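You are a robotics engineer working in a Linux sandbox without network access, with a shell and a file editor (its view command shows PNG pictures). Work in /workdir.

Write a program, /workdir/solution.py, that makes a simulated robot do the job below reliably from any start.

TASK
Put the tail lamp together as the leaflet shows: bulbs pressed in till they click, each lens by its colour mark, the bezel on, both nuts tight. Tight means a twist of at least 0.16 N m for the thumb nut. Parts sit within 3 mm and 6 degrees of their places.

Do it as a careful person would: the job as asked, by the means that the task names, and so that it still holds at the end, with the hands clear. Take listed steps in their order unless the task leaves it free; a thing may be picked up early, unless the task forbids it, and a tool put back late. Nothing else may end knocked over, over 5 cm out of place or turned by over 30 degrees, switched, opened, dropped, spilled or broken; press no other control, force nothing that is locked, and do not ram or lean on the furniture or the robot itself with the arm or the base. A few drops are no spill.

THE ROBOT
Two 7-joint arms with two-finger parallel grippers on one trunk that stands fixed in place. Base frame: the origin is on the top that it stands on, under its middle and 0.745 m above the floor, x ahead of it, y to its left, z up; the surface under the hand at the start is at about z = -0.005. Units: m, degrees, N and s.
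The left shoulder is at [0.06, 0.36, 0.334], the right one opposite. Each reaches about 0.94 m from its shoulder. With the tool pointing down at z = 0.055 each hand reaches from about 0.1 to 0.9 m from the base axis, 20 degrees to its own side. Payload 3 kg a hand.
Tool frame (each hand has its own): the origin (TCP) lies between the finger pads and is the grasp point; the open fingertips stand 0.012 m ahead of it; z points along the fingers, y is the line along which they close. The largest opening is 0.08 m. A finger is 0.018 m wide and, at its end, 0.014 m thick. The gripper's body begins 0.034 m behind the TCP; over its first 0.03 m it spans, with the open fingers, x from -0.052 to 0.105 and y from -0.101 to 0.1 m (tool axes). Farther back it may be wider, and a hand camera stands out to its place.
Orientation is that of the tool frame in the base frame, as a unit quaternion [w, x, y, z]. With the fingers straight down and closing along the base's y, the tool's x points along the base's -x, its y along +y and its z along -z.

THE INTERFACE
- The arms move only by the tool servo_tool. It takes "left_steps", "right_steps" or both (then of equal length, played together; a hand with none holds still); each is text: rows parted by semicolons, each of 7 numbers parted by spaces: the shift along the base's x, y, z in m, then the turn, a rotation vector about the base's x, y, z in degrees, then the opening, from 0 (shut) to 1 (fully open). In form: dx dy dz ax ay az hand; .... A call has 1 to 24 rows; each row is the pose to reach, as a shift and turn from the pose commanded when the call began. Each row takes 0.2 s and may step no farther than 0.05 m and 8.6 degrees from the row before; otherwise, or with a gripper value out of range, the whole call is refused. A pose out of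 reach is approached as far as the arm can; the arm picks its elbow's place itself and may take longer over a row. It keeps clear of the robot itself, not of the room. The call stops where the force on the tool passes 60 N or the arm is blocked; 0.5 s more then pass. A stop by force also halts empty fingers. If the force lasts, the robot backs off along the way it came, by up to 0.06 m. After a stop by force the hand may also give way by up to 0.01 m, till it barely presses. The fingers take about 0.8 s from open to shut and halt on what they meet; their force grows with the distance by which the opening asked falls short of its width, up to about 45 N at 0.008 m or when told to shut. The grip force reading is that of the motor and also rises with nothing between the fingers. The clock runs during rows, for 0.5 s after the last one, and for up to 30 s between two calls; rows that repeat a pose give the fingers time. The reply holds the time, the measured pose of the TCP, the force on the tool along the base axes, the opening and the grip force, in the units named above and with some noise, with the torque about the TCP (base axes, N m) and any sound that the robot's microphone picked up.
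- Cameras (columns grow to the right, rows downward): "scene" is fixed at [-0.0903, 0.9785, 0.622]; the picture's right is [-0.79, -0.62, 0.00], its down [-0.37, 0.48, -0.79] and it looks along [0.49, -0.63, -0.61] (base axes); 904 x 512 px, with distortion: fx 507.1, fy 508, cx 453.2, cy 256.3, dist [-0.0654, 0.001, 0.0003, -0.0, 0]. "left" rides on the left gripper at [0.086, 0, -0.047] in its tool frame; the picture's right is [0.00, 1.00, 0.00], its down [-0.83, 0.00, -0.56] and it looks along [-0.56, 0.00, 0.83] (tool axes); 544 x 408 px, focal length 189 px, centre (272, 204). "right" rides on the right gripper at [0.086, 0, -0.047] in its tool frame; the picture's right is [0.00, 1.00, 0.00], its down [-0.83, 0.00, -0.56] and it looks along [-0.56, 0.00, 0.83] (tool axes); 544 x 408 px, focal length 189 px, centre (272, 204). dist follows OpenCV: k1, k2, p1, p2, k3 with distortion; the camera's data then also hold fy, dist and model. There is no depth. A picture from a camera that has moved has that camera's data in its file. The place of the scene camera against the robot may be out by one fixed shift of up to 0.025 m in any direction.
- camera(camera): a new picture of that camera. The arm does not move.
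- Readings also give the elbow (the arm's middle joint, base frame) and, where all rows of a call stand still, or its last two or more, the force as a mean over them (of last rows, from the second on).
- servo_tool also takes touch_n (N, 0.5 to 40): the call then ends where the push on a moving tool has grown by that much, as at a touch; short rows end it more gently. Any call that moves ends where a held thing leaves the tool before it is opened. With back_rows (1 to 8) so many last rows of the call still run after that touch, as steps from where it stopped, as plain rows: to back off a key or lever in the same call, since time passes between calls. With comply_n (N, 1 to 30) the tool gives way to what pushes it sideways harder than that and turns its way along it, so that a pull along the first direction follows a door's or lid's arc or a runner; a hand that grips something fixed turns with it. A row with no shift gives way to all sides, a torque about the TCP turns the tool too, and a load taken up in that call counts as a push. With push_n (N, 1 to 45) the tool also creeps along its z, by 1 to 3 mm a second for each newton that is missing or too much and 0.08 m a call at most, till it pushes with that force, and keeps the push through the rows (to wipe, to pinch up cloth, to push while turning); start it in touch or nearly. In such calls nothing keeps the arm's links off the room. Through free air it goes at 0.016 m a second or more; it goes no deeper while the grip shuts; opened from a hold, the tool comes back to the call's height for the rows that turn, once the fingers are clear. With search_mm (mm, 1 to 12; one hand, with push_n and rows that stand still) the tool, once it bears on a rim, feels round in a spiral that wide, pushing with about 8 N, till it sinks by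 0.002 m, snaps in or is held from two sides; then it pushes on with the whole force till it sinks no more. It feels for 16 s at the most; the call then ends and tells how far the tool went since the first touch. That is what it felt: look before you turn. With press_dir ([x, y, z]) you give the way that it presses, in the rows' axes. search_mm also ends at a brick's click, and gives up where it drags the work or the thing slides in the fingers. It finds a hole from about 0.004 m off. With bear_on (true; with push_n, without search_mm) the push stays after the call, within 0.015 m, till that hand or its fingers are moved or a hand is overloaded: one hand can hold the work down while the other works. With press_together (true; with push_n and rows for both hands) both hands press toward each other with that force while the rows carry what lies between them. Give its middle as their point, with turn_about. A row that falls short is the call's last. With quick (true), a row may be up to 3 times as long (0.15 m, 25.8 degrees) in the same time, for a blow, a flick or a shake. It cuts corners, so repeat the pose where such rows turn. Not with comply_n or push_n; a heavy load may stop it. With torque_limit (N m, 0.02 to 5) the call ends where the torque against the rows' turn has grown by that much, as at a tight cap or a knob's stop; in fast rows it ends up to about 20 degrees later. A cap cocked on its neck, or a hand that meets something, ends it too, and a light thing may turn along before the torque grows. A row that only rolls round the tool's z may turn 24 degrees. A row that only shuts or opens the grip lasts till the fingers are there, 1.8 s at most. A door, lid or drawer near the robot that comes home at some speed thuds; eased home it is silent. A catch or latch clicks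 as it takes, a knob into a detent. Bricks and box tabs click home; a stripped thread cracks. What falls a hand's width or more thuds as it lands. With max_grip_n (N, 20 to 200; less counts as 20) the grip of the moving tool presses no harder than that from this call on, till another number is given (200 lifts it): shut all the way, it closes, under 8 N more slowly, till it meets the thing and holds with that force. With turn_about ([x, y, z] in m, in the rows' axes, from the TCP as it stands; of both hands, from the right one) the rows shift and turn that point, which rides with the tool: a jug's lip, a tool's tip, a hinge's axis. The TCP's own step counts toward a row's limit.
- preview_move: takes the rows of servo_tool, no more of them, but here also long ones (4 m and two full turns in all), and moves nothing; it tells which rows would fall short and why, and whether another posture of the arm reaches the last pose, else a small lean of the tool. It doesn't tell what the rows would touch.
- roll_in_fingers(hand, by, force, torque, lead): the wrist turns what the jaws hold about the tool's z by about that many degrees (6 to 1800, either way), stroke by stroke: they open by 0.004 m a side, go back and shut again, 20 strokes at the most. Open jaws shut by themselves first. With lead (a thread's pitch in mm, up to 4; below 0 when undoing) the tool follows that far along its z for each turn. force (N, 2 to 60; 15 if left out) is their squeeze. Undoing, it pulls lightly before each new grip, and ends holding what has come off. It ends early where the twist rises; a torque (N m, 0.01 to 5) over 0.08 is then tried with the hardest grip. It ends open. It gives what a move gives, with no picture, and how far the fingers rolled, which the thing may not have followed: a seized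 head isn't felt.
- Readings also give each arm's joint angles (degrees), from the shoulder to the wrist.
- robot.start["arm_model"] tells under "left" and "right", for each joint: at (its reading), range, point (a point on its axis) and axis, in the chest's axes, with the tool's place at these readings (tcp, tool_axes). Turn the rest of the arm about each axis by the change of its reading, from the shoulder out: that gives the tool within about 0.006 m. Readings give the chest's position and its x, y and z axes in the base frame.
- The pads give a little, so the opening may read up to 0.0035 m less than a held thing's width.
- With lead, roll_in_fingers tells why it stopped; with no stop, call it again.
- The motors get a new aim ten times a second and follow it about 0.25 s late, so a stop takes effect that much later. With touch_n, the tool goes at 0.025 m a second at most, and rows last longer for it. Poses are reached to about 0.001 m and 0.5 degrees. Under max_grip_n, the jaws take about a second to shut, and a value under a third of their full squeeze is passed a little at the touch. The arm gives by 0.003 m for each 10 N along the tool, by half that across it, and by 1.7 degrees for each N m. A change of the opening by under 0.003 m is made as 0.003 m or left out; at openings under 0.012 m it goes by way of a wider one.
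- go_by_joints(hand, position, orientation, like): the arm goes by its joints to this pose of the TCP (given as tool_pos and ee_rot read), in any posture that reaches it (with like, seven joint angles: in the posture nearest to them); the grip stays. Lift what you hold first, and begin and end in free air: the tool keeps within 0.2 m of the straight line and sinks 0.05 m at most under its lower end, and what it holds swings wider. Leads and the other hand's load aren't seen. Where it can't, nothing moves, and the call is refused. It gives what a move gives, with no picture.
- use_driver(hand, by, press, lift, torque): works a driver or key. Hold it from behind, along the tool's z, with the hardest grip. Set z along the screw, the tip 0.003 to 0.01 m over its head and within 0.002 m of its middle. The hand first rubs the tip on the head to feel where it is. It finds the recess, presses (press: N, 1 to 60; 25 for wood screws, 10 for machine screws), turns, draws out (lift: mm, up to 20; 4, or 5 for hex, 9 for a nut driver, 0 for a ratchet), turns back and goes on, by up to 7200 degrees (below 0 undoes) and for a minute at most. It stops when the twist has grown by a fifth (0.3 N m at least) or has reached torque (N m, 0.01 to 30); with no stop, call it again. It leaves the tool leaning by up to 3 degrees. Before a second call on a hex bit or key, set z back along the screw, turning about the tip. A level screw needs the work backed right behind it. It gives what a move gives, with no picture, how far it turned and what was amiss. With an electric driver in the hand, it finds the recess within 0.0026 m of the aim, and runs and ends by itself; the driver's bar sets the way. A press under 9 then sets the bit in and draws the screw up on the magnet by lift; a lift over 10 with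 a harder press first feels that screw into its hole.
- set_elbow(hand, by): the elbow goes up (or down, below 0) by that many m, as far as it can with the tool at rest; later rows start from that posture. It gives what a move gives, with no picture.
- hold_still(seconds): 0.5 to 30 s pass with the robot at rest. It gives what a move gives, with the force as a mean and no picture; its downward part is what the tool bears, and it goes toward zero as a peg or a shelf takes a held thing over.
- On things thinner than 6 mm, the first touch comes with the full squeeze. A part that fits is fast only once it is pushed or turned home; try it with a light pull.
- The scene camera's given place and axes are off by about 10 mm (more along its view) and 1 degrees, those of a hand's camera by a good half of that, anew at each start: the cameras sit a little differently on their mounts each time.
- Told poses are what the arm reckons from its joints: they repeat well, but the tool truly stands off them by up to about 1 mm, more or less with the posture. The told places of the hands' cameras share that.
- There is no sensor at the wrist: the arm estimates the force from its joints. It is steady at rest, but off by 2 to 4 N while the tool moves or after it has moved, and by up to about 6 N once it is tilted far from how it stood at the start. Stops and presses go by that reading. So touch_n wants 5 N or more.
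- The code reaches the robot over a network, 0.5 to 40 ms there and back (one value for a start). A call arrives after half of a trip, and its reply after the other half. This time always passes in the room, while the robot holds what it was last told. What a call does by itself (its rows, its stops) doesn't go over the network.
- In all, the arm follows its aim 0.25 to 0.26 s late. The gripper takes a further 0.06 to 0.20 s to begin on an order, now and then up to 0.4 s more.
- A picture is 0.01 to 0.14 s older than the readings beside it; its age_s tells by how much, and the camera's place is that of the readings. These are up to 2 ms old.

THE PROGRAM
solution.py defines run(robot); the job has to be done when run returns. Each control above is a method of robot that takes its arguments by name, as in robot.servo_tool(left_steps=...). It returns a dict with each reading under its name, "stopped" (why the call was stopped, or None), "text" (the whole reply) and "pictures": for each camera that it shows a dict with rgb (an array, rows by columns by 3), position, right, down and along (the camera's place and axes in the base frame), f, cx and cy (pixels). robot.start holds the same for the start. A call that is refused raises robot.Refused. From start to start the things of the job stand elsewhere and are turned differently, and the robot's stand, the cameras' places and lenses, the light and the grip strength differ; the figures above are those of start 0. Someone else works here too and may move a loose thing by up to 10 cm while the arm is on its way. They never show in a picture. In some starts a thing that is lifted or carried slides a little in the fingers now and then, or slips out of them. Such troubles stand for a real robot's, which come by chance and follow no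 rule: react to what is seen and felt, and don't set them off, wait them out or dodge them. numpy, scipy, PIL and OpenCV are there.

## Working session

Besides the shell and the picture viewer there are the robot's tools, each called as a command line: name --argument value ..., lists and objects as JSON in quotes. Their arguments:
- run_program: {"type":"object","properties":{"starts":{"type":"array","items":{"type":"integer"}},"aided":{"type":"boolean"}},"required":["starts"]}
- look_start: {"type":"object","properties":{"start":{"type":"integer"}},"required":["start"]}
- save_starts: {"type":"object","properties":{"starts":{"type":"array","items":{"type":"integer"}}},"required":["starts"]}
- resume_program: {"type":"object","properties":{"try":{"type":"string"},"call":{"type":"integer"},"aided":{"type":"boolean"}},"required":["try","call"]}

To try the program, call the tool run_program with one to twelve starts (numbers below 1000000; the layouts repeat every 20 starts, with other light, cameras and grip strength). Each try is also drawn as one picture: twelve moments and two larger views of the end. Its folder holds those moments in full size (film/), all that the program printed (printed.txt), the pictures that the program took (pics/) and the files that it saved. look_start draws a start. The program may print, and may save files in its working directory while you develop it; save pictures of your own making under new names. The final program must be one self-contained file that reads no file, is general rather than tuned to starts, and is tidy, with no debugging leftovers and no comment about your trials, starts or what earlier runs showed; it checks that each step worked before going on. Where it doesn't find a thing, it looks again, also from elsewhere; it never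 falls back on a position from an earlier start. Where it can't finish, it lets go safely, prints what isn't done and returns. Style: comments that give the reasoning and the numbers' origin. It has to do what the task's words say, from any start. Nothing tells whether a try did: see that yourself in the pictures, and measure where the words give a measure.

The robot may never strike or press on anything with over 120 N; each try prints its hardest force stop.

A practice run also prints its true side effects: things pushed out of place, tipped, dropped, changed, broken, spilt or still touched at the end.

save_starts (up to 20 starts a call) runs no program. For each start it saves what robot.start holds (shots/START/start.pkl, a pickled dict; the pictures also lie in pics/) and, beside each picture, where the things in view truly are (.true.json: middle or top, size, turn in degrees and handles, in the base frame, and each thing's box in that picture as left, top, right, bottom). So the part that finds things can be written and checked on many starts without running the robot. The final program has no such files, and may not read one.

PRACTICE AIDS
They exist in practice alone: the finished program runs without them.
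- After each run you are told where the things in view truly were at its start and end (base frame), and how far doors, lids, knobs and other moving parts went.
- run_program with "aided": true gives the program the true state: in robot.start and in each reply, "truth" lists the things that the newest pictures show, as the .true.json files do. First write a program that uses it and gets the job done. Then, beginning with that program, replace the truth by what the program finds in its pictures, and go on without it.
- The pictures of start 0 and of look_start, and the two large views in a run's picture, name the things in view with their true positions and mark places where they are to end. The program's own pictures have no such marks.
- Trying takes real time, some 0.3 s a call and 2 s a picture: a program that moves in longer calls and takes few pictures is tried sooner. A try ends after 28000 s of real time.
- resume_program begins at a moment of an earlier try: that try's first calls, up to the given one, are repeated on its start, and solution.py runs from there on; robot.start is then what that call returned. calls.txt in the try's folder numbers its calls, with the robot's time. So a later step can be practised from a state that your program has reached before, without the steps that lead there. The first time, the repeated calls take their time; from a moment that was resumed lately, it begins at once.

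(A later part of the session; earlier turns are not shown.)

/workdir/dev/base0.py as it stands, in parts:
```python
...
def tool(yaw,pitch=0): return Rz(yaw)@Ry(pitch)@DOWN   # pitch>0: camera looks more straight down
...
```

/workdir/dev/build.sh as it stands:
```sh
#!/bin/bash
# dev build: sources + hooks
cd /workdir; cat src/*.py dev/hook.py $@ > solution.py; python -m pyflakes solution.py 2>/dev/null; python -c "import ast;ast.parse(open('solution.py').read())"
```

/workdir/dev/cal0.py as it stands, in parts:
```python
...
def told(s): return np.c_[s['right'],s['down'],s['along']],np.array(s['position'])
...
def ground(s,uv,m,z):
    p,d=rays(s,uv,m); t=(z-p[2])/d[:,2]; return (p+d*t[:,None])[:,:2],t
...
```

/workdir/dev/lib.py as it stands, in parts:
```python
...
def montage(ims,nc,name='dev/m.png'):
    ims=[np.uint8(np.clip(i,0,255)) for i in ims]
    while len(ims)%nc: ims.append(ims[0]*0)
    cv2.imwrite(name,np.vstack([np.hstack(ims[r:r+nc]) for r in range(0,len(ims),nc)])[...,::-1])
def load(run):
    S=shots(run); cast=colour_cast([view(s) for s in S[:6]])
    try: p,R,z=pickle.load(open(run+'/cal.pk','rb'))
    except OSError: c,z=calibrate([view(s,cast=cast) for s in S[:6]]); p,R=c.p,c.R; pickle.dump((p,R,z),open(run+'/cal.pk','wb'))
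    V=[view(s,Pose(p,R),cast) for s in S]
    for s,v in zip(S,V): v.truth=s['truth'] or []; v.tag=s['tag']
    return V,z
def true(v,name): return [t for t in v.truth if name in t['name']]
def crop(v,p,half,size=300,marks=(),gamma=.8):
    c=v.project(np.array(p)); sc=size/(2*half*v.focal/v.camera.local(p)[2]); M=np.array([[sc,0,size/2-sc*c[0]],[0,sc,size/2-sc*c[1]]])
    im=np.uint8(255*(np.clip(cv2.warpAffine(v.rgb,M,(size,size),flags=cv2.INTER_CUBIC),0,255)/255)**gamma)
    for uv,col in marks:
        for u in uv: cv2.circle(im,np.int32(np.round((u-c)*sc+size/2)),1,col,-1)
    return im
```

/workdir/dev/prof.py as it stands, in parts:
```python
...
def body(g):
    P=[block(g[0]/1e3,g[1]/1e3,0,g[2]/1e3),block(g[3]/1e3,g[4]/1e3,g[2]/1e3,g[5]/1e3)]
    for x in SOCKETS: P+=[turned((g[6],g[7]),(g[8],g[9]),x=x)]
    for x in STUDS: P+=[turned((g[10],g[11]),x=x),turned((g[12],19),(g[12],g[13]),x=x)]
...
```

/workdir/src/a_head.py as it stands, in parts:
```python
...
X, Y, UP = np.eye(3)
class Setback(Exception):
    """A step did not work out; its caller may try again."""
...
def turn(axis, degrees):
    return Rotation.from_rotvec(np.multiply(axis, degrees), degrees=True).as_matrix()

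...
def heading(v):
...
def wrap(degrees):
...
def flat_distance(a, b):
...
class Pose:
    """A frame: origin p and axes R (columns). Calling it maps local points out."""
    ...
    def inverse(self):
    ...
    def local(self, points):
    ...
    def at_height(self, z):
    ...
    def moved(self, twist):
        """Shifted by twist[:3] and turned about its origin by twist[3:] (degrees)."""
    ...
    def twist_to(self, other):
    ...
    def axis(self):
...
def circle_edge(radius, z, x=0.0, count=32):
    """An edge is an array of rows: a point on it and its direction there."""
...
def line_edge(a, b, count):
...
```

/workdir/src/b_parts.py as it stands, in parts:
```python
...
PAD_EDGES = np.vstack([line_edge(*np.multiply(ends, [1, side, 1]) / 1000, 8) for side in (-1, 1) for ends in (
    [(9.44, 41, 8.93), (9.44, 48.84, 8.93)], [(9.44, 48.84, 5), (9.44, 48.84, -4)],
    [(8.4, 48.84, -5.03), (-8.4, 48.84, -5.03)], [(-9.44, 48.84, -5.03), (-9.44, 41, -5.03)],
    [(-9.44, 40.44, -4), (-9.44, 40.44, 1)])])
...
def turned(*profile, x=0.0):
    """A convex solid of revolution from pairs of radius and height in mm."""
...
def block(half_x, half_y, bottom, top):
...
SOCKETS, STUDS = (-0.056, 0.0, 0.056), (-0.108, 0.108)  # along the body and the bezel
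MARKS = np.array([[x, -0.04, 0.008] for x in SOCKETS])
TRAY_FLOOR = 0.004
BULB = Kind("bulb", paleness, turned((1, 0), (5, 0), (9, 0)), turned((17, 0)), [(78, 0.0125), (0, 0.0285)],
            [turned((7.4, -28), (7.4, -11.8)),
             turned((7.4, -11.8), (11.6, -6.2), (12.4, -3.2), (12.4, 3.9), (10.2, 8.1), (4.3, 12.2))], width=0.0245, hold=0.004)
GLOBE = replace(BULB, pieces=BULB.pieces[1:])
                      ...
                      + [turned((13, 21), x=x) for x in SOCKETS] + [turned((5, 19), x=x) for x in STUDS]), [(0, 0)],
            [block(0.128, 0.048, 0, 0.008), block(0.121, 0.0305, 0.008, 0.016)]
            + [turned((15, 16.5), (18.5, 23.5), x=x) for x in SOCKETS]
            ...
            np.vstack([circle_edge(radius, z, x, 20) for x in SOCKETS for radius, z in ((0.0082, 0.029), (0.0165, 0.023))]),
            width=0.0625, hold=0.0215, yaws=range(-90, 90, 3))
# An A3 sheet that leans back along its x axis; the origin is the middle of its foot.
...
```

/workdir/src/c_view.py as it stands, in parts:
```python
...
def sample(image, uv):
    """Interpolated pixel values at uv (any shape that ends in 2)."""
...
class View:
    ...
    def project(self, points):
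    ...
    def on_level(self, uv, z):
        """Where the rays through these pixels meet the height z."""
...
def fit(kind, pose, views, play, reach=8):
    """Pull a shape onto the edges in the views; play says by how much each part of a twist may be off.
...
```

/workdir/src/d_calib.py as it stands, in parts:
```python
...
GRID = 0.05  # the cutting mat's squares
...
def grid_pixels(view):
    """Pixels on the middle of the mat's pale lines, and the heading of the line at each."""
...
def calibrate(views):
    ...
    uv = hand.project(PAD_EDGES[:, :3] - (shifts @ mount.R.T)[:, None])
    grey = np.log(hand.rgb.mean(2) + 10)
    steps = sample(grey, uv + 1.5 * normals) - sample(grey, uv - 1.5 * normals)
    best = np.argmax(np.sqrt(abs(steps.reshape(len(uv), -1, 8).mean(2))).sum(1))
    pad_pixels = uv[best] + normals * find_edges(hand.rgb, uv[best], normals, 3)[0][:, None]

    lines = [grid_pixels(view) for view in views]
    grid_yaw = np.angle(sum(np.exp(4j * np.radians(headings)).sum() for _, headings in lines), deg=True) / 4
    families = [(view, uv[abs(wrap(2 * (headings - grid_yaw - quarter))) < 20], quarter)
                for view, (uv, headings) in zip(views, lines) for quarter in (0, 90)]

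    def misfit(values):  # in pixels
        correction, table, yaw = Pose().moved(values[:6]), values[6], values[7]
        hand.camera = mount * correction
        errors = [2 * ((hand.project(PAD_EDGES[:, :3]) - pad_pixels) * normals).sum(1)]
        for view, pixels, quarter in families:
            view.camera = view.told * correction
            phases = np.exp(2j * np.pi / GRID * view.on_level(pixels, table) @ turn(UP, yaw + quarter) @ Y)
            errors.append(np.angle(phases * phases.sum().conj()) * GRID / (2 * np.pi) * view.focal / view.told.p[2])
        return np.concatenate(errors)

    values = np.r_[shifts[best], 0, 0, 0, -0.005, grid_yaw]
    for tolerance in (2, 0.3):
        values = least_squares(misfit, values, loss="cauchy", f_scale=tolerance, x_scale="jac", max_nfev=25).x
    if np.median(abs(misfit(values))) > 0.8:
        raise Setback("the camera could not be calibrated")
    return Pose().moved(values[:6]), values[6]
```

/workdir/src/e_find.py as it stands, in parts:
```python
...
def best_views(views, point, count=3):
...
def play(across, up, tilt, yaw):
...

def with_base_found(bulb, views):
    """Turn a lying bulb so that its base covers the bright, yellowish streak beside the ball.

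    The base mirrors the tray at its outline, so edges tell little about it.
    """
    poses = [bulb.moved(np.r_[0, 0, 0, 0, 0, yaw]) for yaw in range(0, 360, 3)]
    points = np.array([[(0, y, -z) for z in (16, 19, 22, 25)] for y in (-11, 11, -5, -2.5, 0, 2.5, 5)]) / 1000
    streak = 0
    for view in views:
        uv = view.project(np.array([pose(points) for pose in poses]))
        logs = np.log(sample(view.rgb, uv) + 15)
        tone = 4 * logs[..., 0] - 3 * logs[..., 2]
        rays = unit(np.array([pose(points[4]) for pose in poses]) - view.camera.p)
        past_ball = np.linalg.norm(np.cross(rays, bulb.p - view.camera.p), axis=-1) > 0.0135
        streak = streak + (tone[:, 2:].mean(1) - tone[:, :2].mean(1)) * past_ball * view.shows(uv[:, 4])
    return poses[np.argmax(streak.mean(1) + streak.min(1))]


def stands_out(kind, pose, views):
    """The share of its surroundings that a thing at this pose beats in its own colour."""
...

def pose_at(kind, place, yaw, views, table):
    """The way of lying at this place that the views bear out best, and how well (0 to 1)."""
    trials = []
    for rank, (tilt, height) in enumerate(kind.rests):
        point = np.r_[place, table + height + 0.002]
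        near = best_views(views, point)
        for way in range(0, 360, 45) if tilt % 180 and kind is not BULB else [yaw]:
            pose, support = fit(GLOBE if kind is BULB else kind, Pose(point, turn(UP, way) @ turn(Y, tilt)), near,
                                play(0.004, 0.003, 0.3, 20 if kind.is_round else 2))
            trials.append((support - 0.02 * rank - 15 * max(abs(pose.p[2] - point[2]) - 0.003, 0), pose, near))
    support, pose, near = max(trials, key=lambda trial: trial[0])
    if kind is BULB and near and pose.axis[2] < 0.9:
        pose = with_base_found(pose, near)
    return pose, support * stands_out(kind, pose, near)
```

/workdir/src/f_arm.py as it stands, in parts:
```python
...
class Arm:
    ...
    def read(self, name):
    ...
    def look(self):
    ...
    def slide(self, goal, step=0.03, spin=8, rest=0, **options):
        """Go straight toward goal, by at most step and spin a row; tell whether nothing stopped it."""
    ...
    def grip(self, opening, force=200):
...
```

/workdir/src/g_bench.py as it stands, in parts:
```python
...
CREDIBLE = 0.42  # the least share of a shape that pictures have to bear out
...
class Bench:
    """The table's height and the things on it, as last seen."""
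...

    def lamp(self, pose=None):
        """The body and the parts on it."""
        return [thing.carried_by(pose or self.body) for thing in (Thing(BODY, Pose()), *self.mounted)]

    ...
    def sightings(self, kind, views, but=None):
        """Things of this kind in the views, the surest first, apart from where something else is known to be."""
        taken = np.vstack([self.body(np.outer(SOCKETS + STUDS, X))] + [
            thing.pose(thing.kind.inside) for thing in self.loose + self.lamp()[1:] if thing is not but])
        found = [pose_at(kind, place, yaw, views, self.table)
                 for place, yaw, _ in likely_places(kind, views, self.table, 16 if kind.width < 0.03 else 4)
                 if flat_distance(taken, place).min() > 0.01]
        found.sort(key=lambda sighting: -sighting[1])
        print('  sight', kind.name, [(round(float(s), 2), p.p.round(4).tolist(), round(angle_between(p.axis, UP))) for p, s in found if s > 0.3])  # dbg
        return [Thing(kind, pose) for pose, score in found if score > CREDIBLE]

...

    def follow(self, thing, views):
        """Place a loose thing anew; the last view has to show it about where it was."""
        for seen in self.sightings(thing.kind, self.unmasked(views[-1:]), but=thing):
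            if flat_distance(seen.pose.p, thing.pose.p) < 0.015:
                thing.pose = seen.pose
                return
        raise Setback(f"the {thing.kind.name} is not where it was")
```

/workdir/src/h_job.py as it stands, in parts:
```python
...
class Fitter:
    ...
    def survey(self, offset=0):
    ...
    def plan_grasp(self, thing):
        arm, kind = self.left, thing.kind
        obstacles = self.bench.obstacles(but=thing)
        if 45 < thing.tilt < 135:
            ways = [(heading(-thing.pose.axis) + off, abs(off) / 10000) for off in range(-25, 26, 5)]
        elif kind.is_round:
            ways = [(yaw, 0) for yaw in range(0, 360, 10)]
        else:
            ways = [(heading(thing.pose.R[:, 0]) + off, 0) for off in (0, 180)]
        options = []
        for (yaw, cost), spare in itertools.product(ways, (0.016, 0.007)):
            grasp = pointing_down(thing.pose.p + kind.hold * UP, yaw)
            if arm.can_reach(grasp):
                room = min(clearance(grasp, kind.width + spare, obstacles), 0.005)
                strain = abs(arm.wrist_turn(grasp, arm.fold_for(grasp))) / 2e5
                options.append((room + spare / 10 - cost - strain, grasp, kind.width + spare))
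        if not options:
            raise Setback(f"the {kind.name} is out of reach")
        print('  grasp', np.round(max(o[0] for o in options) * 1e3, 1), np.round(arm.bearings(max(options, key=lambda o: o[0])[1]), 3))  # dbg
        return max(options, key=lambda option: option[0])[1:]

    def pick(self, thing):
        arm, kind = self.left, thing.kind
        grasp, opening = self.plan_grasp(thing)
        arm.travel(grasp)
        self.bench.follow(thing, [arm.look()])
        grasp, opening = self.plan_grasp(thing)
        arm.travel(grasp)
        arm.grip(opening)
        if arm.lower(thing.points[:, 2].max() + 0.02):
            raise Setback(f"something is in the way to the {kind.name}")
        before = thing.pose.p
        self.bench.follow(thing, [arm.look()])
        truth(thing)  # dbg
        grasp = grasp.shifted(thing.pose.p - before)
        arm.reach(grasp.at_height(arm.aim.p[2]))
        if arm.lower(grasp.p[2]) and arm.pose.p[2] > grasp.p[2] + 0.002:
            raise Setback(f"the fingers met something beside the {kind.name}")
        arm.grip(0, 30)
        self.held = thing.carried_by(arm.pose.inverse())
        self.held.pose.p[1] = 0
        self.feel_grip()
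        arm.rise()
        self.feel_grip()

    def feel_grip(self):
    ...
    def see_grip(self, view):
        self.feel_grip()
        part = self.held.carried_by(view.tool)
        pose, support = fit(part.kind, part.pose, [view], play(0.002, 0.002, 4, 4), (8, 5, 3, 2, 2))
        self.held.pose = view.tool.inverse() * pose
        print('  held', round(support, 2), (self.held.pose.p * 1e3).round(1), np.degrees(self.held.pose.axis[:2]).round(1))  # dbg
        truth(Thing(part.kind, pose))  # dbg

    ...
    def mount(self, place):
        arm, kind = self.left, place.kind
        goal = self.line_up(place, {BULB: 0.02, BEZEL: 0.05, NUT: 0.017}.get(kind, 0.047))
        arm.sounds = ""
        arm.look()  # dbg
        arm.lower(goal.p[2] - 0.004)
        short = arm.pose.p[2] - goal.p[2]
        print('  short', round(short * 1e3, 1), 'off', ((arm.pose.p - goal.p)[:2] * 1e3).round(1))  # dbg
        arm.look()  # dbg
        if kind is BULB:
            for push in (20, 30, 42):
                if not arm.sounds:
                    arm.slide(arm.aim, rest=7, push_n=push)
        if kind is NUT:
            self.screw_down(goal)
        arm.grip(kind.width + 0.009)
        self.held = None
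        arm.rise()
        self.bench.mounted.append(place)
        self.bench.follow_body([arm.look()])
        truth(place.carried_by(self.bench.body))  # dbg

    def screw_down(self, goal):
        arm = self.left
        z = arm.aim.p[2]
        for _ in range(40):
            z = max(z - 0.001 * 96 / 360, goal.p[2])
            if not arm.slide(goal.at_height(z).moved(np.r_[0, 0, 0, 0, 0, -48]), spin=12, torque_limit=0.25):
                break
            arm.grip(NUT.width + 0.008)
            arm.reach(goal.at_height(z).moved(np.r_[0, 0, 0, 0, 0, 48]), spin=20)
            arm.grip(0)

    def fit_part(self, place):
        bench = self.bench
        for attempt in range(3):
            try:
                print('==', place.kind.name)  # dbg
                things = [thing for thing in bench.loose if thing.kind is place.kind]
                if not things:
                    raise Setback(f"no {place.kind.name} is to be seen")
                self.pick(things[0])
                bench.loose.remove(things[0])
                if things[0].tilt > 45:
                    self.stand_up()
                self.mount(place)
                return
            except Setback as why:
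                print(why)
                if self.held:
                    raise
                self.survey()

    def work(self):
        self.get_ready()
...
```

View /workdir/dev/m.png

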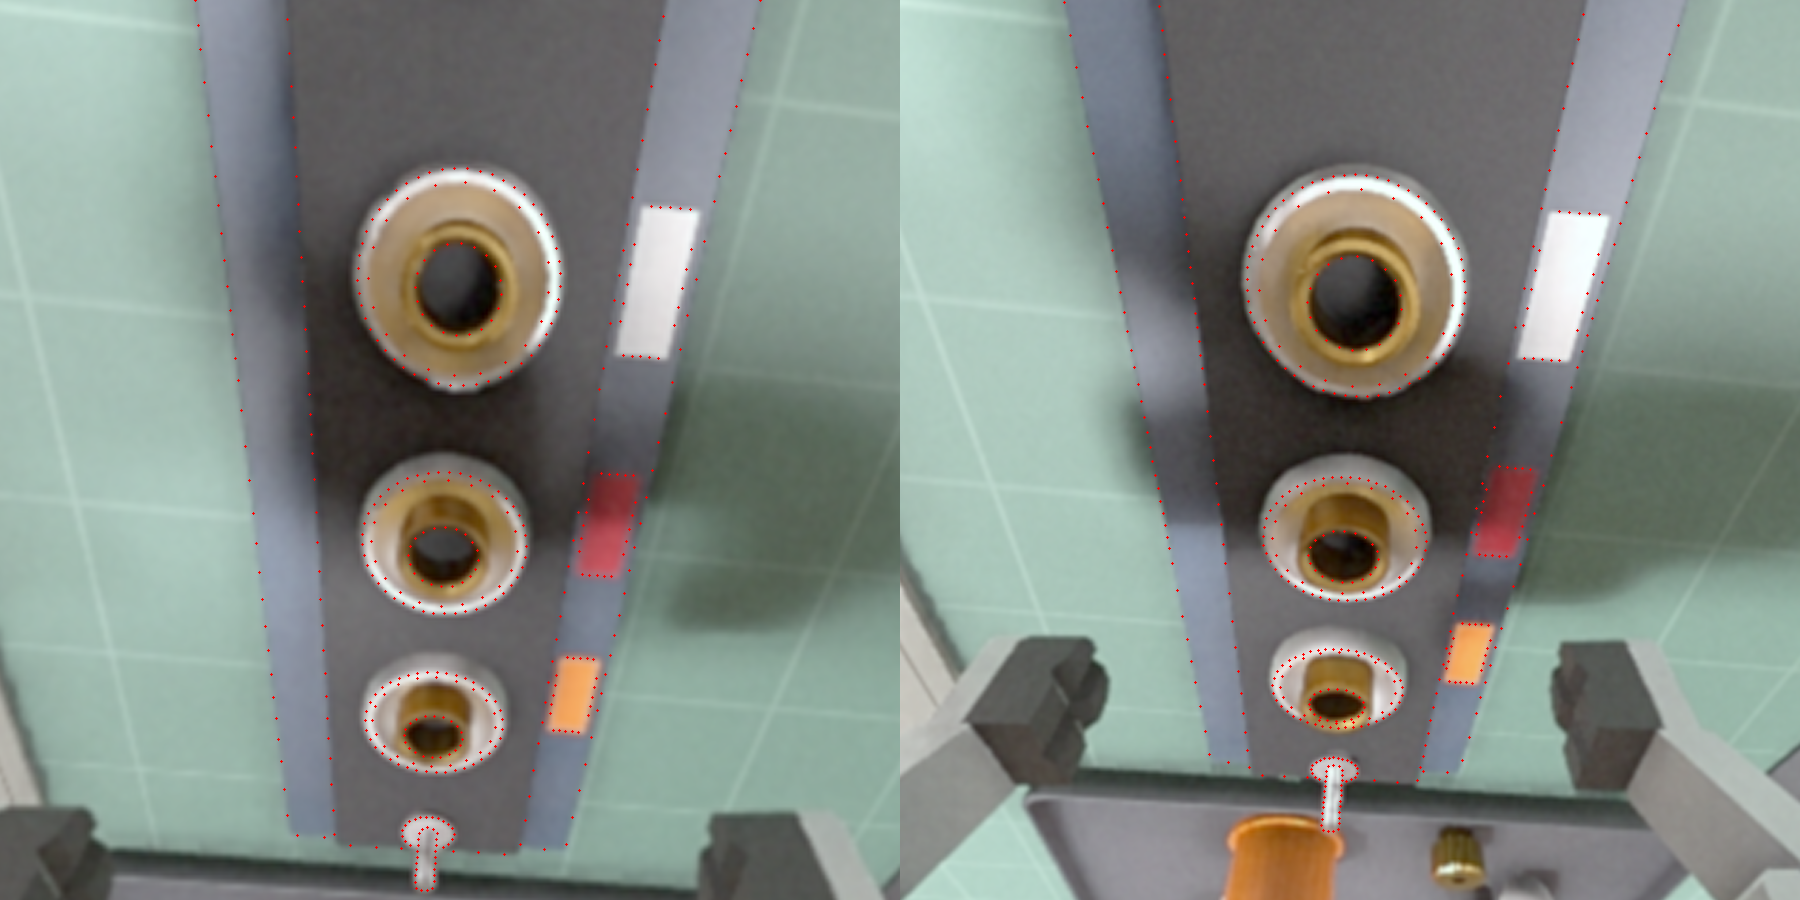

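```bash
cd /workdir && cat > dev/gridchk.py <<'E'
exec(open('dev/lib.py').read())
for r in sorted(glob.glob('runs/'+sys.argv[1])):
    V,z=load(r); V=V[:16]; L=[grid_pixels(v) for v in V]
    g=np.angle(sum(np.exp(4j*np.radians(h)).sum() for _,h in L),deg=True)/4
    def ph(g): return np.array([[np.exp(2j*np.pi/GRID*v.on_level(uv[abs(wrap(2*(h-g-q)))<20],z)@turn(UP,g+q)@Y).sum() for q in(0,90)] for v,(uv,h) in zip(V,L)])
    g=max(g+np.arange(-1.5,1.5,.03),key=lambda g:abs(ph(g)[:6]).sum()); P=ph(g); off=np.angle(P*P.sum(0).conj())*50/2/np.pi
    mount=V[0].tool.inverse()*V[0].camera; c=V[0].told.inverse()*V[0].camera
    print(r[-3:],round(g,2),(mount.p*1e3).round(1),Pose().twist_to(c)[3:].round(2)); print('  ',off[:,0].round(1)); print('  ',off[:,1].round(1))
E
python dev/gridchk.py '014*'
```

```text
100 4.14 [ 84.5  -4.2 -48.9] [ 0.41 -0.23  0.34]
   [-0.4 -0.4 -0.2  0.2  0.1 -0.1  0.4 -0.   0.5  0.2  0.4  0.2 -0.3 -0.5 -0.3  0.1]
   [-0.3  0.2 -0.  -0.   0.1  0.1  0.1  0.3 -0.1 -0.1  0.1 -0.  -0.4 -0.4  0.  -0. ]
101 6.54 [ 85.9  -1.5 -47.1] [ 0.14 -0.38  0.11]
   [-0.4 -0.4  0.1  0.4  0.1  0.6 -0.9 -0.3 -0.5 -0.6 -0.2 -0.6 -0.1 -0.4  1.   0.9]
   [-0.7 -0.1  0.3  0.1  0.1  0.3  0.5  0.5 -0.5 -0.5  0.7  1.6 -0.6 -0.9 -0.7 -0.4]
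102 6.48 [ 84.6  -0.3 -44.4] [ 0.3   0.22 -0.2 ]
   [ 1.1  0.3  0.1 -0.2 -0.2 -0.4 -0.6 -0.7  0.1  0.4  0.7 -0.   0.8  0.2 -0.5 -1.1]
   [ 0.6  0.4 -0.  -0.1  0.1  0.3 -0.3 -0.2 -0.4 -0.2 -0.4 -0.6  0.2  0.2 -0.1 -0.1]
103 7.67 [ 80.1   9.8 -48.1] [ 0.04 -0.15 -0.26]
   [ 0.1 -1.2 -1.1 -0.8 -0.5  0.5  2.   2.2  0.2  0.8 -1.6 -0.   0.7  0.9  0.3  0.5]
   [-4.2 -2.8 -1.8 -0.7  1.1  0.7  2.4  1.8  1.9  2.1  2.7  2.1 -3.4 -3.8  0.2 -0.3]
104 1.62 [ 91.    0.1 -59. ] [ 0.08  0.   -0.22]
   [ 0.2  0.2  0.1 -0.   0.  -0.2 -0.1  0.1 -0.1  0.1  0.1  0.1  0.6  0.1 -0.2 -0.4]
   [ 0.  -0.2 -0.4 -0.3 -0.3 -0.4  0.1  0.2  0.7  0.5  0.8  0.4  0.5  1.2 -0.4 -0.7]
105 -5.55 [ 83.2  -1.1 -39.2] [-0.44 -0.37 -0.2 ]
   [-0.7 -0.3 -0.2  0.   0.5  0.1  0.2  0.4 -0.2 -0.3 -0.2  0.2  0.1 -0.5  0.1  0.3]
   [ 0.5  0.4  0.2 -0.1 -0.6 -0.2  0.  -0.3  0.   0.3  0.6  0.7  0.3  0.3 -0.9 -0.9]
106 1.58 [ 87.6  -4.8 -49.9] [ 0.17  0.23 -0.17]
   [-0.2 -0.2 -0.2  0.2  0.1  0.2 -0.2 -0.1  0.  -0.3  0.2  0.1 -0.  -0.2  0.3  0. ]
   [ 0.3  0.4 -0.1 -0.2 -0.4  0.   0.3  0.2  0.2  0.4  0.5  0.9 -0.2 -0.6 -0.1 -0.7]
107 -5.62 [ 87.4  -0.9 -52.5] [-0.55  0.31 -0.25]
   [ 0.9  0.6 -0.3 -0.6 -0.6  0.5  0.9  0.7 -0.9 -0.9  0.3  0.6 -1.8 -1.4  0.2  0.4]
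   [-0.4 -1.2 -0.7 -0.4  0.4  0.2 -0.3 -0.5  1.8  1.9  1.7  1.8 -1.1 -0.6  0.1 -0.3]
108 3.01 [ 81.    4.  -45.9] [ 0.18 -0.46  0.63]
   [ 0.8  0.8  0.3 -0.7 -1.2 -0.2 -0.4 -0.3  0.6  1.7  0.3  0.6  1.3  1.2 -0.4 -0.5]
   [ 2.3  0.9 -0.4 -0.8 -1.4 -0.6 -0.2  0.1  0.3  0.6  1.3  1.3  2.   2.  -1.7 -2. ]
109 7.42 [ 86.   -5.3 -49.3] [ 0.   -0.47  0.24]
   [-0.2 -0.1  0.3  0.3  0.1  0.2 -0.1 -0.  -0.  -0.   0.1 -0.1 -0.4 -0.2 -0.1 -0.2]
   [ 0.1  0.5  0.3 -0.1 -0.4 -0.6 -0.4 -0.3  0.4  1.1  0.  -0.6  0.6  0.6 -1.2 -0.6]
```

```bash
cd /workdir && python - <<'E'
s=open('src/d_calib.py').read()
a=s.index('    families = ['); b=s.index('    values = np.r_[shifts')
s=s[:a]+'''    families = {quarter: [uv[abs(wrap(2 * (headings - grid_yaw - quarter))) < 20] for uv, headings in lines]
                for quarter in (0, 90)}

    def misfit(values):  # in pixels
        correction, table, yaw = Pose().moved(values[:6]), values[6], values[7]
        hand.camera = mount * correction
        errors = [2 * ((hand.project(PAD_EDGES[:, :3]) - pad_pixels) * normals).sum(1)] * 4
        for view in views:
            view.camera = view.told * correction
        for quarter, family in families.items():
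            places = np.vstack([view.on_level(pixels, table) for view, pixels in zip(views, family)])
            phases = np.exp(2j * np.pi / GRID * places @ turn(UP, yaw + quarter) @ Y)
            errors.append(np.angle(phases * phases.sum().conj()) * GRID / (2 * np.pi) * hand.focal / hand.told.p[2])
        return np.concatenate(errors)

'''+s[b:]
open('src/d_calib.py','w').write(s)
E
rm runs/*/cal.pk; python dev/gridchk.py '01[45]*'
```

```text
100 4.14 [ 84.6  -4.2 -48.9] [ 0.37 -0.23  0.34]
   [-0.2 -0.2 -0.3  0.  -0.1  0.1  0.6  0.1  0.4  0.   0.4  0.3 -0.5 -0.7 -0.2  0.1]
   [-0.3  0.1 -0.1 -0.1  0.1  0.1  0.2  0.4 -0.2 -0.2  0.1  0.  -0.1 -0.2 -0.1 -0.1]
101 6.5 [ 86.   -1.5 -47.1] [ 0.09 -0.37  0.11]
   [-0.2 -0.2  0.1  0.2 -0.1  0.7 -0.9 -0.4 -0.5 -0.6 -0.4 -0.8  0.1 -0.1  1.1  1. ]
   [-0.6 -0.1  0.1 -0.  -0.2  0.2  0.5  0.6 -0.4 -0.4  1.2  2.1 -0.3 -0.6 -0.8 -0.5]
102 6.43 [ 84.6  -0.2 -44.5] [ 0.37  0.19 -0.21]
   [ 0.7  0.1  0.   0.1  0.2 -0.8 -0.8 -0.9  0.7  1.   0.3 -0.9  0.7 -0.1 -0.5 -0.9]
   [ 0.4  0.6  0.2 -0.   0.   0.3 -0.6 -0.5 -0.7 -0.6 -0.9 -1.1  0.4  0.5 -0.2 -0.2]
103 7.18 [ 80.5   8.9 -47.9] [ 0.03 -0.2   0.21]
   [-0.7 -1.  -1.1 -0.9 -0.5  0.1  2.3  2.5 -0.2  0.5 -1.5  0.3  1.1  1.2  0.8  0.8]
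   [-1.3 -0.8 -0.8 -1.  -1.1 -0.3  1.8  1.1  3.4  3.1  4.1  3.4 -0.2 -0.  -2.2 -2.7]
104 1.63 [ 91.1   0.1 -59.1] [ 0.08  0.02 -0.23]
   [ 0.1  0.1  0.2  0.1  0.2 -0.3 -0.1  0.1 -0.2  0.1 -0.  -0.1  0.6  0.1 -0.3 -0.5]
   [ 0.  -0.1 -0.3 -0.2 -0.2 -0.2 -0.1  0.   0.5  0.3  0.6  0.2  0.3  1.  -0.1 -0.4]
105 -5.48 [ 83.2  -1.3 -39.1] [-0.49 -0.32 -0.31]
   [-0.2 -0.1 -0.1 -0.   0.4  0.1  0.3  0.5 -0.2 -0.4 -0.5 -0.2 -0.3 -0.8  0.1  0.3]
   [ 0.1  0.   0.   0.  -0.2 -0.1  0.1 -0.2 -0.4 -0.1  0.7  0.8 -0.  -0.1 -0.4 -0.3]
106 1.62 [ 87.6  -4.9 -49.9] [ 0.15  0.24 -0.23]
   [-0.1 -0.3 -0.2  0.1  0.   0.1  0.   0.   0.2 -0.1  0.4  0.3 -0.2 -0.3  0.1 -0.1]
   [-0.1  0.1 -0.2 -0.1 -0.1  0.   0.3  0.2  0.   0.2  0.2  0.7 -0.4 -0.8  0.3 -0.3]
107 -5.78 [ 88.2  -1.2 -53. ] [-0.51  0.26 -0.07]
   [-0.1  0.1 -0.5 -0.3  0.1 -0.1  0.3  0.   0.1  0.2 -0.1  0.2 -0.1  0.3  0.   0. ]
   [ 0.3 -0.4 -0.1 -0.2 -0.2  0.2 -0.2 -0.3  0.7  0.7  0.7  0.7  0.   0.7 -0.5 -0.9]
108 3.27 [ 81.2   3.8 -46.1] [ 0.29 -0.44  0.38]
   [ 0.3 -0.1  0.1 -0.1 -0.4 -1.  -0.1  0.1  1.4  2.6  1.1  1.4  0.2  0.2 -1.1 -1.3]
   [ 0.3  0.1 -0.3  0.1  0.4  0.2 -0.2 -0.  -0.6 -0.5  0.  -0.1 -0.1 -0.1 -0.  -0.1]
109 7.53 [ 86.   -5.4 -49.3] [-0.02 -0.41  0.15]
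   [ 0.  -0.1  0.4  0.3  0.1  0.3 -0.1 -0.  -0.1 -0.1  0.  -0.2 -0.7 -0.5 -0.1 -0.1]
   [-0.3  0.1  0.1  0.1  0.2 -0.2 -0.1 -0.1  0.3  1.  -0.3 -0.9 -0.  -0.1 -0.5  0.2]
rt5 -5.51 [ 94.    1.3 -57. ] [ 0.08 -0.36  0.12]
   [ 0.2  0.2 -0.8  0.3 -0.  -0.5  1.   0.6 -0.   0.4 -0.5 -0.1 -0.3 -0.5  0.8  0.3]
   [-0.  -0.7  0.   0.   0.4  0.5 -0.3  0.1 -0.5 -0.4 -0.   0.1  0.8  0.5 -0.9 -0.1]
```

```bash
cd /workdir && cat > /tmp/t.py <<'E'
exec(open('dev/lib.py').read())
ims=[]
for r in sorted(glob.glob('runs/014*')):
    V,z=load(r); L=[grid_pixels(v) for v in V]; c0=V[0].told.inverse()*V[0].camera; m0=V[0].tool.inverse()*V[0].camera
    if r[-3:] in('103','108'):
        h=copy.copy(V[0]); h.rgb=np.mean([v.rgb for v in V[:6]],0); h.camera=m0
        for s in(-1,1): ims.append(crop(h,[0,s*.045,0],.022,450,[(h.project(PAD_EDGES[:,:3]),(255,0,0))],.6))
    g=np.angle(sum(np.exp(4j*np.radians(h)).sum() for _,h in L),deg=True)/4
    F={q:[uv[abs(wrap(2*(h-g-q)))<20][::2] for uv,h in L] for q in(0,90)}
    def mis(x):
        for v in V: v.camera=v.tool*(v.tool.inverse()*v.told*c0).moved(np.r_[x[:2],0,x[2:5]])
        E=[]
        for q,f in F.items():
            P=np.exp(2j*np.pi/GRID*np.vstack([v.on_level(u,x[5]) for v,u in zip(V,f)])@turn(UP,x[6]+q)@Y); E.append(np.angle(P*P.sum().conj())*50/2/np.pi)
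        return np.hstack(E)
    x0=np.r_[0,0,0,0,0,z,g]; x=least_squares(mis,x0,loss='cauchy',f_scale=1,x_scale='jac').x
    print(r[-3:],(x[:2]*1e3).round(2),x[2:5].round(2),round((x[5]-z)*1e3,2),np.median(abs(mis(x))).round(2))
montage(ims,4)
E
python /tmp/t.py
```

```text
100 [-0.13 -0.37] [-0.03  0.04 -0.01] 0.04 0.24
101 [-0.19 -0.13] [-0.01  0.09 -0.05] 0.38 0.41
102 [-0.08  0.31] [ 0.02 -0.05  0.01] -0.23 0.36
103 [1.29 0.47] [ 0.15 -0.03 -0.11] 0.91 0.7
104 [ 0.21 -0.1 ] [-0.02 -0.03 -0.01] 0.08 0.25
105 [0.09 0.03] [-0.    0.02  0.01] 0.17 0.23
106 [ 0.06 -0.32] [-0.05  0.02 -0.01] 0.04 0.24
107 [ 0.33 -0.19] [-0.03 -0.02 -0.01] 0.11 0.22
108 [-0.03 -0.24] [-0.05 -0.05 -0.01] -0.3 0.46
109 [ 0.23 -0.01] [-0.   -0.03 -0.  ] 0.12 0.27
```

View /workdir/dev/m.png

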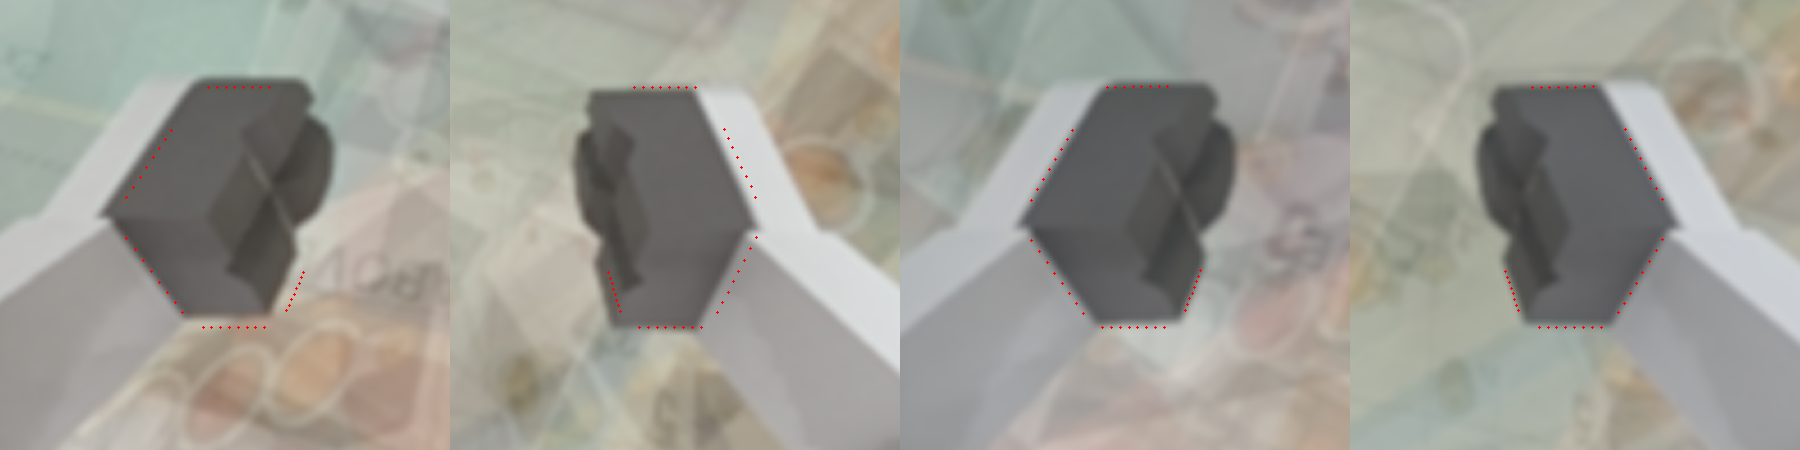

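```bash
cd /workdir && python - <<'E'
s=open('src/d_calib.py').read()
s=s.replace('''        correction, table, yaw = Pose().moved(values[:6]), values[6], values[7]
        hand.camera = mount * correction
''','''        correction, (table, yaw, roll) = Pose().moved(values[:6]), values[6:]
        hand.camera = Pose(R=turn(UP, roll)) * mount * correction  # the last joint's reading is a little off
''').replace(".sum(1)] * 4",".sum(1)] * 20  # they count most").replace("-0.005, grid_yaw]","-0.005, grid_yaw, 0]")
open('src/d_calib.py','w').write(s)
E
rm runs/*/cal.pk; python dev/gridchk.py '014*10[38]'; cat > /tmp/t.py <<'E'
exec(open('dev/lib.py').read())
V,z=load('runs/015_start5'); p=Pose([.3285,.158,z],turn(UP,-134.8)); print(z)
ims=[]
for i in(130,131,133):
    v=V[i]; xs=np.arange(-.14,-.09,.0001); print(p.local(v.camera.p))
    G=np.dstack(np.meshgrid(xs,np.arange(-.02,.02,.0001))); im=sample(v.rgb,v.project(p(np.dstack([G,G[...,0]*0+.008])))); im=np.uint8(255*(im.clip(0,255)/255)**.6).copy()
    c=p.local(v.camera.p)
    for (x,h),col in(((-128,0),(255,0,0)),((-128,8),(255,0,0)),((-121,8),(0,255,0)),((-121,16),(0,255,0)),((-119,19),(0,0,255)),((-119,27),(0,0,255)),((-108,27),(255,255,0))):
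        u=int(round((c[0]+(x/1e3-c[0])*(c[2]-.008)/(c[2]-h/1e3)+.14)*1e4)); cv2.line(im,(u,170),(u,230),col,1)
    ims.append(im)
montage(ims,3)
E
python /tmp/t.py
```

```text
103 7.25 [ 80.2  10.1 -48.3] [ 0.1  -0.31  0.14]
   [-0.6 -1.  -1.2 -0.8 -0.6  0.4  2.   2.3 -0.3  0.2 -2.1 -0.6  1.1  1.2  1.1  1.2]
   [-1.6 -1.  -1.  -1.3 -1.2 -0.1  2.3  1.7  3.4  3.4  3.9  3.2 -0.5 -0.5 -2.1 -2.6]
108 3.24 [ 81.    3.8 -46.1] [ 0.32 -0.44  0.38]
   [ 0.4 -0.   0.2 -0.1 -0.4 -0.9 -0.1  0.   1.3  2.5  0.9  1.2  0.4  0.5 -1.  -1.2]
   [ 0.5  0.2 -0.3  0.1  0.3  0.1 -0.3 -0.  -0.5 -0.4  0.1 -0.  -0.  -0.  -0.2 -0.3]
-0.0043449197247755035
[-0.203  0.001  0.177]
[-0.204  0.002  0.111]
[-0.205  0.001  0.104]
```

View /workdir/dev/m.png

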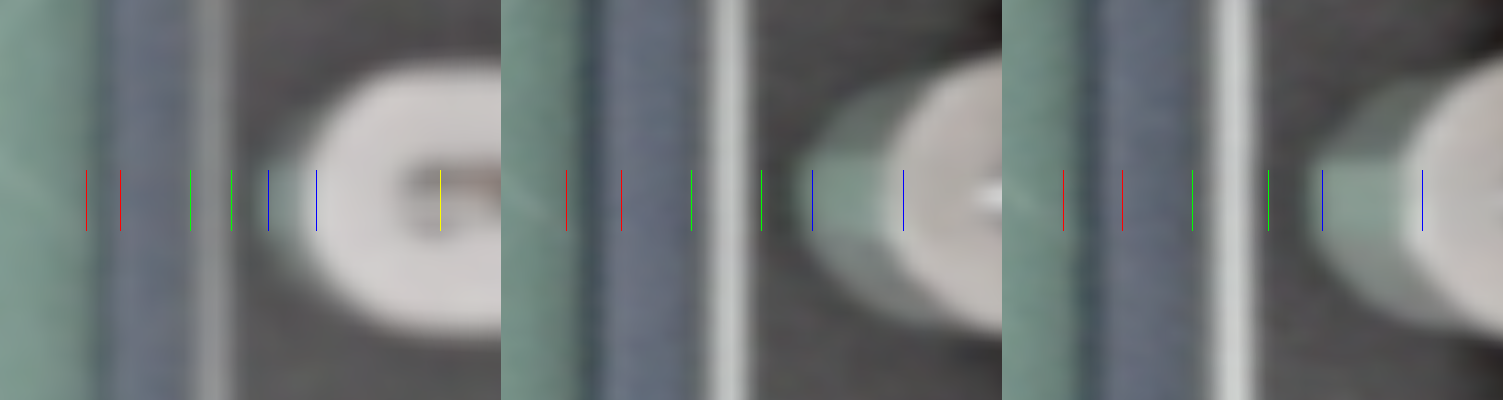

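```bash
cd /workdir && python - <<'E'
s=open('src/b_parts.py').read()
a=s.index('            [block(0.128, 0.048, 0, 0.008)'); b=s.index('            width=0.0625')
s=s[:a]+'''            [block(0.1278, 0.0478, 0.002, 0.008), block(0.121, 0.0305, 0.01, 0.0157)]
            + [turned((18.6, 23.5), x=x) for x in SOCKETS]
            + [turned((8.2, 19.3), x=x) for x in STUDS] + [turned((2.8, 19), (2.8, 37.4), x=x) for x in STUDS],
            np.vstack([circle_edge(radius, z, x, 20) for x in SOCKETS for radius, z in ((0.0077, 0.028), (0.0165, 0.0232))]
                      + [line_edge(mark + (x, -0.005, 0), mark + (x, 0.005, 0), 8) for mark in MARKS for x in (-0.0142, 0.0142)]),
'''+s[b:]
s=s.replace("[x, -0.04, 0.008] for x","[x, -0.0395, 0.0085] for x")
open('src/b_parts.py','w').write(s)

s=open('src/e_find.py').read()
s=s.replace("def with_base_found(bulb, views):","def with_base_found(bulb, views, within):").replace("for yaw in range(0, 360, 3)]","for yaw in range(-within, within, 3)]")
a=s.index('def pose_at(')
s=s[:a]+'''def refit(kind, pose, views, slack):
    """Fit a thing that is about at this pose; tell how well the views bear it out (0 to 1)."""
    pose, support = fit(GLOBE if kind is BULB else kind, pose, views, slack)
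    return pose, support * stands_out(kind, pose, views)


def pose_at(kind, place, yaw, views, ground):
    """The way of lying at this place that the views bear out best, and how well."""
    trials = []
    for rank, (tilt, height) in enumerate(kind.rests):
        point = np.r_[place, ground + height]
        near = best_views(views, point)
        for way in range(0, 360, 45) if tilt % 180 and kind is not BULB else [yaw]:
            pose, score = refit(kind, Pose(point, turn(UP, way) @ turn(Y, tilt)), near,
                                play(0.004, 0.003, 0.3, 20 if kind.is_round else 2))
            trials.append((score - 0.02 * rank - 15 * max(abs(pose.p[2] - point[2]) - 0.002, 0), pose, point, near))
    score, pose, point, near = max(trials, key=lambda trial: trial[0])
    if abs(pose.p[2] - point[2]) < 0.003:  # the ground tells its height better than distant views do
        pose = fit(GLOBE if kind is BULB else kind, pose.at_height(point[2]), near, play(0.002, 0.0001, 0.1, 1))[0]
    if kind is BULB and near and pose.axis[2] < 0.9:
        pose = with_base_found(pose, near, 180)
    return pose, score
'''
open('src/e_find.py','w').write(s)

s=open('src/g_bench.py').read()
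s=s.replace("found = [pose_at(kind, place, yaw, views, self.table)","found = [pose_at(kind, place, yaw, views, self.ground(place))")
s=s.replace('''    def lamp(self, pose=None):''','''    def ground(self, place):
        on_tray = any((abs(tray.pose.local([*place[:2], 0])) < tray.kind.inside.max(0))[:2].all() for tray in self.trays)
        return self.table + TRAY_FLOOR * on_tray

    def lamp(self, pose=None):''')
a=s.index('    def follow(self')
s=s[:a]+'''    def follow(self, thing, view):
        """Place a loose thing anew. One view does not tell its height, so that is kept."""
        pose, score = refit(thing.kind, thing.pose, [view], play(0.004, 0.0002, 0.2, 2))
        print('  follow', round(score, 2), (thing.pose.twist_to(pose)[:3] * 1e3).round(1))  # dbg
        if score < CREDIBLE * 0.7:
            raise Setback(f"the {thing.kind.name} is not where it was")
        thing.pose = with_base_found(pose, [view], 21) if thing.kind is BULB and thing.tilt > 45 else pose
'''
open('src/g_bench.py','w').write(s)

s=open('src/h_job.py').read()
s=s.replace("follow(thing, [arm.look()])","follow(thing, arm.look())")
s=s.replace("play(0.002, 0.002, 4, 4), (8, 5, 3, 2, 2))","play(0.001, 0.002, 4 if part.kind is BULB else 0.5, 1))")
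s=s.replace("return max(options, key=lambda option: option[0])[1:]","return max(options, key=lambda option: option[0])").replace("grasp, opening = self.plan_grasp","_, grasp, opening = self.plan_grasp")
s=s.replace("                self.pick(things[0])","                things.sort(key=lambda thing: -self.plan_grasp(thing)[0])\n                self.pick(things[0])")
s=s.replace('''        if kind is BULB:
            for push''','''        if short > 0.008:
            arm.slide(arm.aim, rest=2, push_n=8, search_mm=3)
            print('  short', round((arm.pose.p[2] - goal.p[2]) * 1e3, 1), 'off', ((arm.pose.p - goal.p)[:2] * 1e3).round(1))  # dbg
            goal = Pose([*arm.aim.p[:2], goal.p[2]], goal.R)
            arm.look()  # dbg
        if kind is BULB:
            for push''')
s=s.replace("            arm.grip(0)\n","            arm.grip(0)\n            self.feel_grip()\n").replace("                self.survey()\n","                self.survey()\n        raise Setback('gave up')\n")
open('src/h_job.py','w').write(s)
E
cat > /tmp/t.py <<'E'
exec(open('dev/lib.py').read())
for r in sorted(glob.glob('runs/014*'))[:10]:
    V,z=load(r); t=time.time(); b=Bench(z,V[:6]); print(r,round(time.time()-t),round(heading(b.body.R[:,0])),true(V[2],'body')[0]['yaw'],len(b.loose),len(b.rings))
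    for v in V[8:]:
        th=min(b.loose,key=lambda t:flat_distance(t.pose.p,v.tool.p)); c=th.pose([0,0,-.008*(th.kind is BULB)]); T=min(true(v,th.kind.name) or [dict(centre=[0,0,0],yaw=0)],key=lambda t:flat_distance(t['centre'],c))
        try: b.follow(th,v)
        except Setback as e: print('@',e,end='')
        print('@',th.kind.name,((th.pose([0,0,-.008*(th.kind is BULB)])-T['centre'])*1e3).round(1))
E
python /tmp/t.py > /tmp/o.txt; grep -v "sight\|marks" /tmp/o.txt | python -c "
import sys,re
print(re.sub(r'\n?  follow (\S+) .*\n@',r' |\1',sys.stdin.read()))"; dev/build.sh
```

```text
runs/014_start100 11 -58 -58.0 9 3 |0.0 the thumb nut is not where it was@ thumb nut [ 1.  -0.   0.1] |0.79 thumb nut [0.5 0.4 0.1] |0.89 bulb [ 0.7 -0.3 -0. ] |0.93 bulb [ 1.  -0.4 -0. ] |0.86 white lens [ 0.3 -0.5  0.2] |0.83 white lens [ 0.2 -0.5  0.4] |0.73 bezel [ 0.9 -0.5  0.2] |0.76 bezel [ 0.8 -0.3  0.1]
runs/014_start101 10 146 146.0 9 3 |0.0 the thumb nut is not where it was@ thumb nut [ 0.5 -0.  -0.4] |0.84 thumb nut [-0.6 -0.1 -0.3] |0.76 bulb [-1.3 -0.6 -1.5] |0.73 bulb [-1.7 -1.  -1.5] |0.82 white lens [ 0.4  0.1 -0.2] |0.8 white lens [ 0.2  0.1 -0. ] |0.84 bezel [ 0.3  0.9 -0.4] |0.83 bezel [-0.1  0.7 -0.4]
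runs/014_start102 10 159 159.0 9 3 |0.93 thumb nut [ 0.7 -0.5 -0.7] |0.86 thumb nut [ 0.7 -0.4 -0.6] |0.76 bulb [0.3 1.2 0.7] |0.62 bulb [1.1 0.4 0.7] |0.9 white lens [ 1.2 -0.3  1.8] |0.85 white lens [ 1.6 -0.2  1.6] |0.85 bezel [ 0.2 -1.1  0.1] |0.82 bezel [-0.  -1.1 -0. ]
runs/014_start103 10 -81 -81.0 9 3 |0.82 thumb nut [-3.3 -1.   0.3] |0.78 thumb nut [-2.9  0.2  0.4] |0.97 bulb [-4.5 -2.2 -0.8] |0.86 bulb [-3.2 -0.3 -0.7] |0.88 white lens [-1.5  0.2  0.4] |0.05 the white lens is not where it was@ white lens [-46.5 -58.8   0.4] |0.82 bezel [0.1 1.1 0.3] |0.82 bezel [0.3 1.  0.6]
runs/014_start104 10 51 51.0 9 3 |0.9 thumb nut [ 0.5 -0.3 -0.1] |0.88 thumb nut [ 0.8 -0.6 -0.1] |0.97 bulb [ 0.1  0.8 -0.2] |0.94 bulb [ 0.2  0.9 -0.2] |0.87 white lens [-0.2  0.5  1. ] |0.91 white lens [-0.3  0.2  1.1] |0.84 bezel [-0.2  0.3 -0.1] |0.83 bezel [-0.1  0.3 -0.1]
runs/014_start105 10 -135 -135.0 9 2 |0.0 the thumb nut is not where it was@ thumb nut [ 0.3  0.3 -0.2] |0.81 thumb nut [-0.6  0.2 -0.2] |0.93 bulb [-0.2 -1.  -0.7] |0.6 bulb [-0.1 -0.8 -0.6] |0.02 the white lens is not where it was@ white lens [-51.3 -17.   -0.1] |0.03 the white lens is not where it was@ white lens [-51.3 -17.   -0.1] |0.82 bezel [ 0.8  0.9 -0.3] |0.82 bezel [ 0.5  1.1 -0.3]
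runs/014_start106 9 46 46.0 9 3 |0.9 thumb nut [-0.2  0.4 -0.4] |0.0 the thumb nut is not where it was@ thumb nut [-49.2 -40.6  -0.4] |0.84 bulb [-1.1  0.6 -0.5] |0.8 bulb [-1.1  0.3 -0.5] |0.57 white lens [0.4 0.5 0.7] |0.28 the white lens is not where it was@ white lens [0.4 0.5 0.7] |0.83 bezel [ 0.5  0.2 -0.6] |0.82 bezel [ 0.7  0.1 -0.5]
runs/014_start107 10 166 166.0 9 3 |0.87 thumb nut [-0.2 -0.  -0.4] |0.84 thumb nut [-0.  -0.1 -0.4] |0.94 bulb [-0.9  1.  -0.5] |0.91 bulb [-1.   1.1 -0.5] |0.91 white lens [ 0.4 -0.9  0.7] |0.83 white lens [ 0.2 -0.9  0.7] |0.82 bezel [ 0.8  0.5 -0.6] |0.82 bezel [ 0.6  0.6 -0.7]
runs/014_start108 10 153 153.0 9 3 |0.86 thumb nut [-0.2  1.4  0.3] |0.83 thumb nut [-0.2  2.2  0.2] |0.81 bulb [0.3 0.1 0.2] |0.79 bulb [-0.1  0.2  0.2] |0.85 white lens [0.2 1.  1.4] |0.84 white lens [0.4 1.2 1.4] |0.81 bezel [ 0.9 -1.   0.1] |0.82 bezel [ 1.1 -1.  -0.1]
runs/014_start109 11 44 44.0 9 2 |0.88 thumb nut [0.9 0.5 0.2] |0.88 thumb nut [0.6 0.6 0.2] |0.98 bulb [-0.2  0.4 -0.9] |0.96 bulb [ 1.   0.9 -0.9] |0.88 white lens [ 0.5 -0.6  0.3] |0.61 white lens [ 0.4 -0.7  0.4] |0.83 bezel [0.7 0.3 0.2] |0.82 bezel [ 0.3  0.3 -0. ]
```

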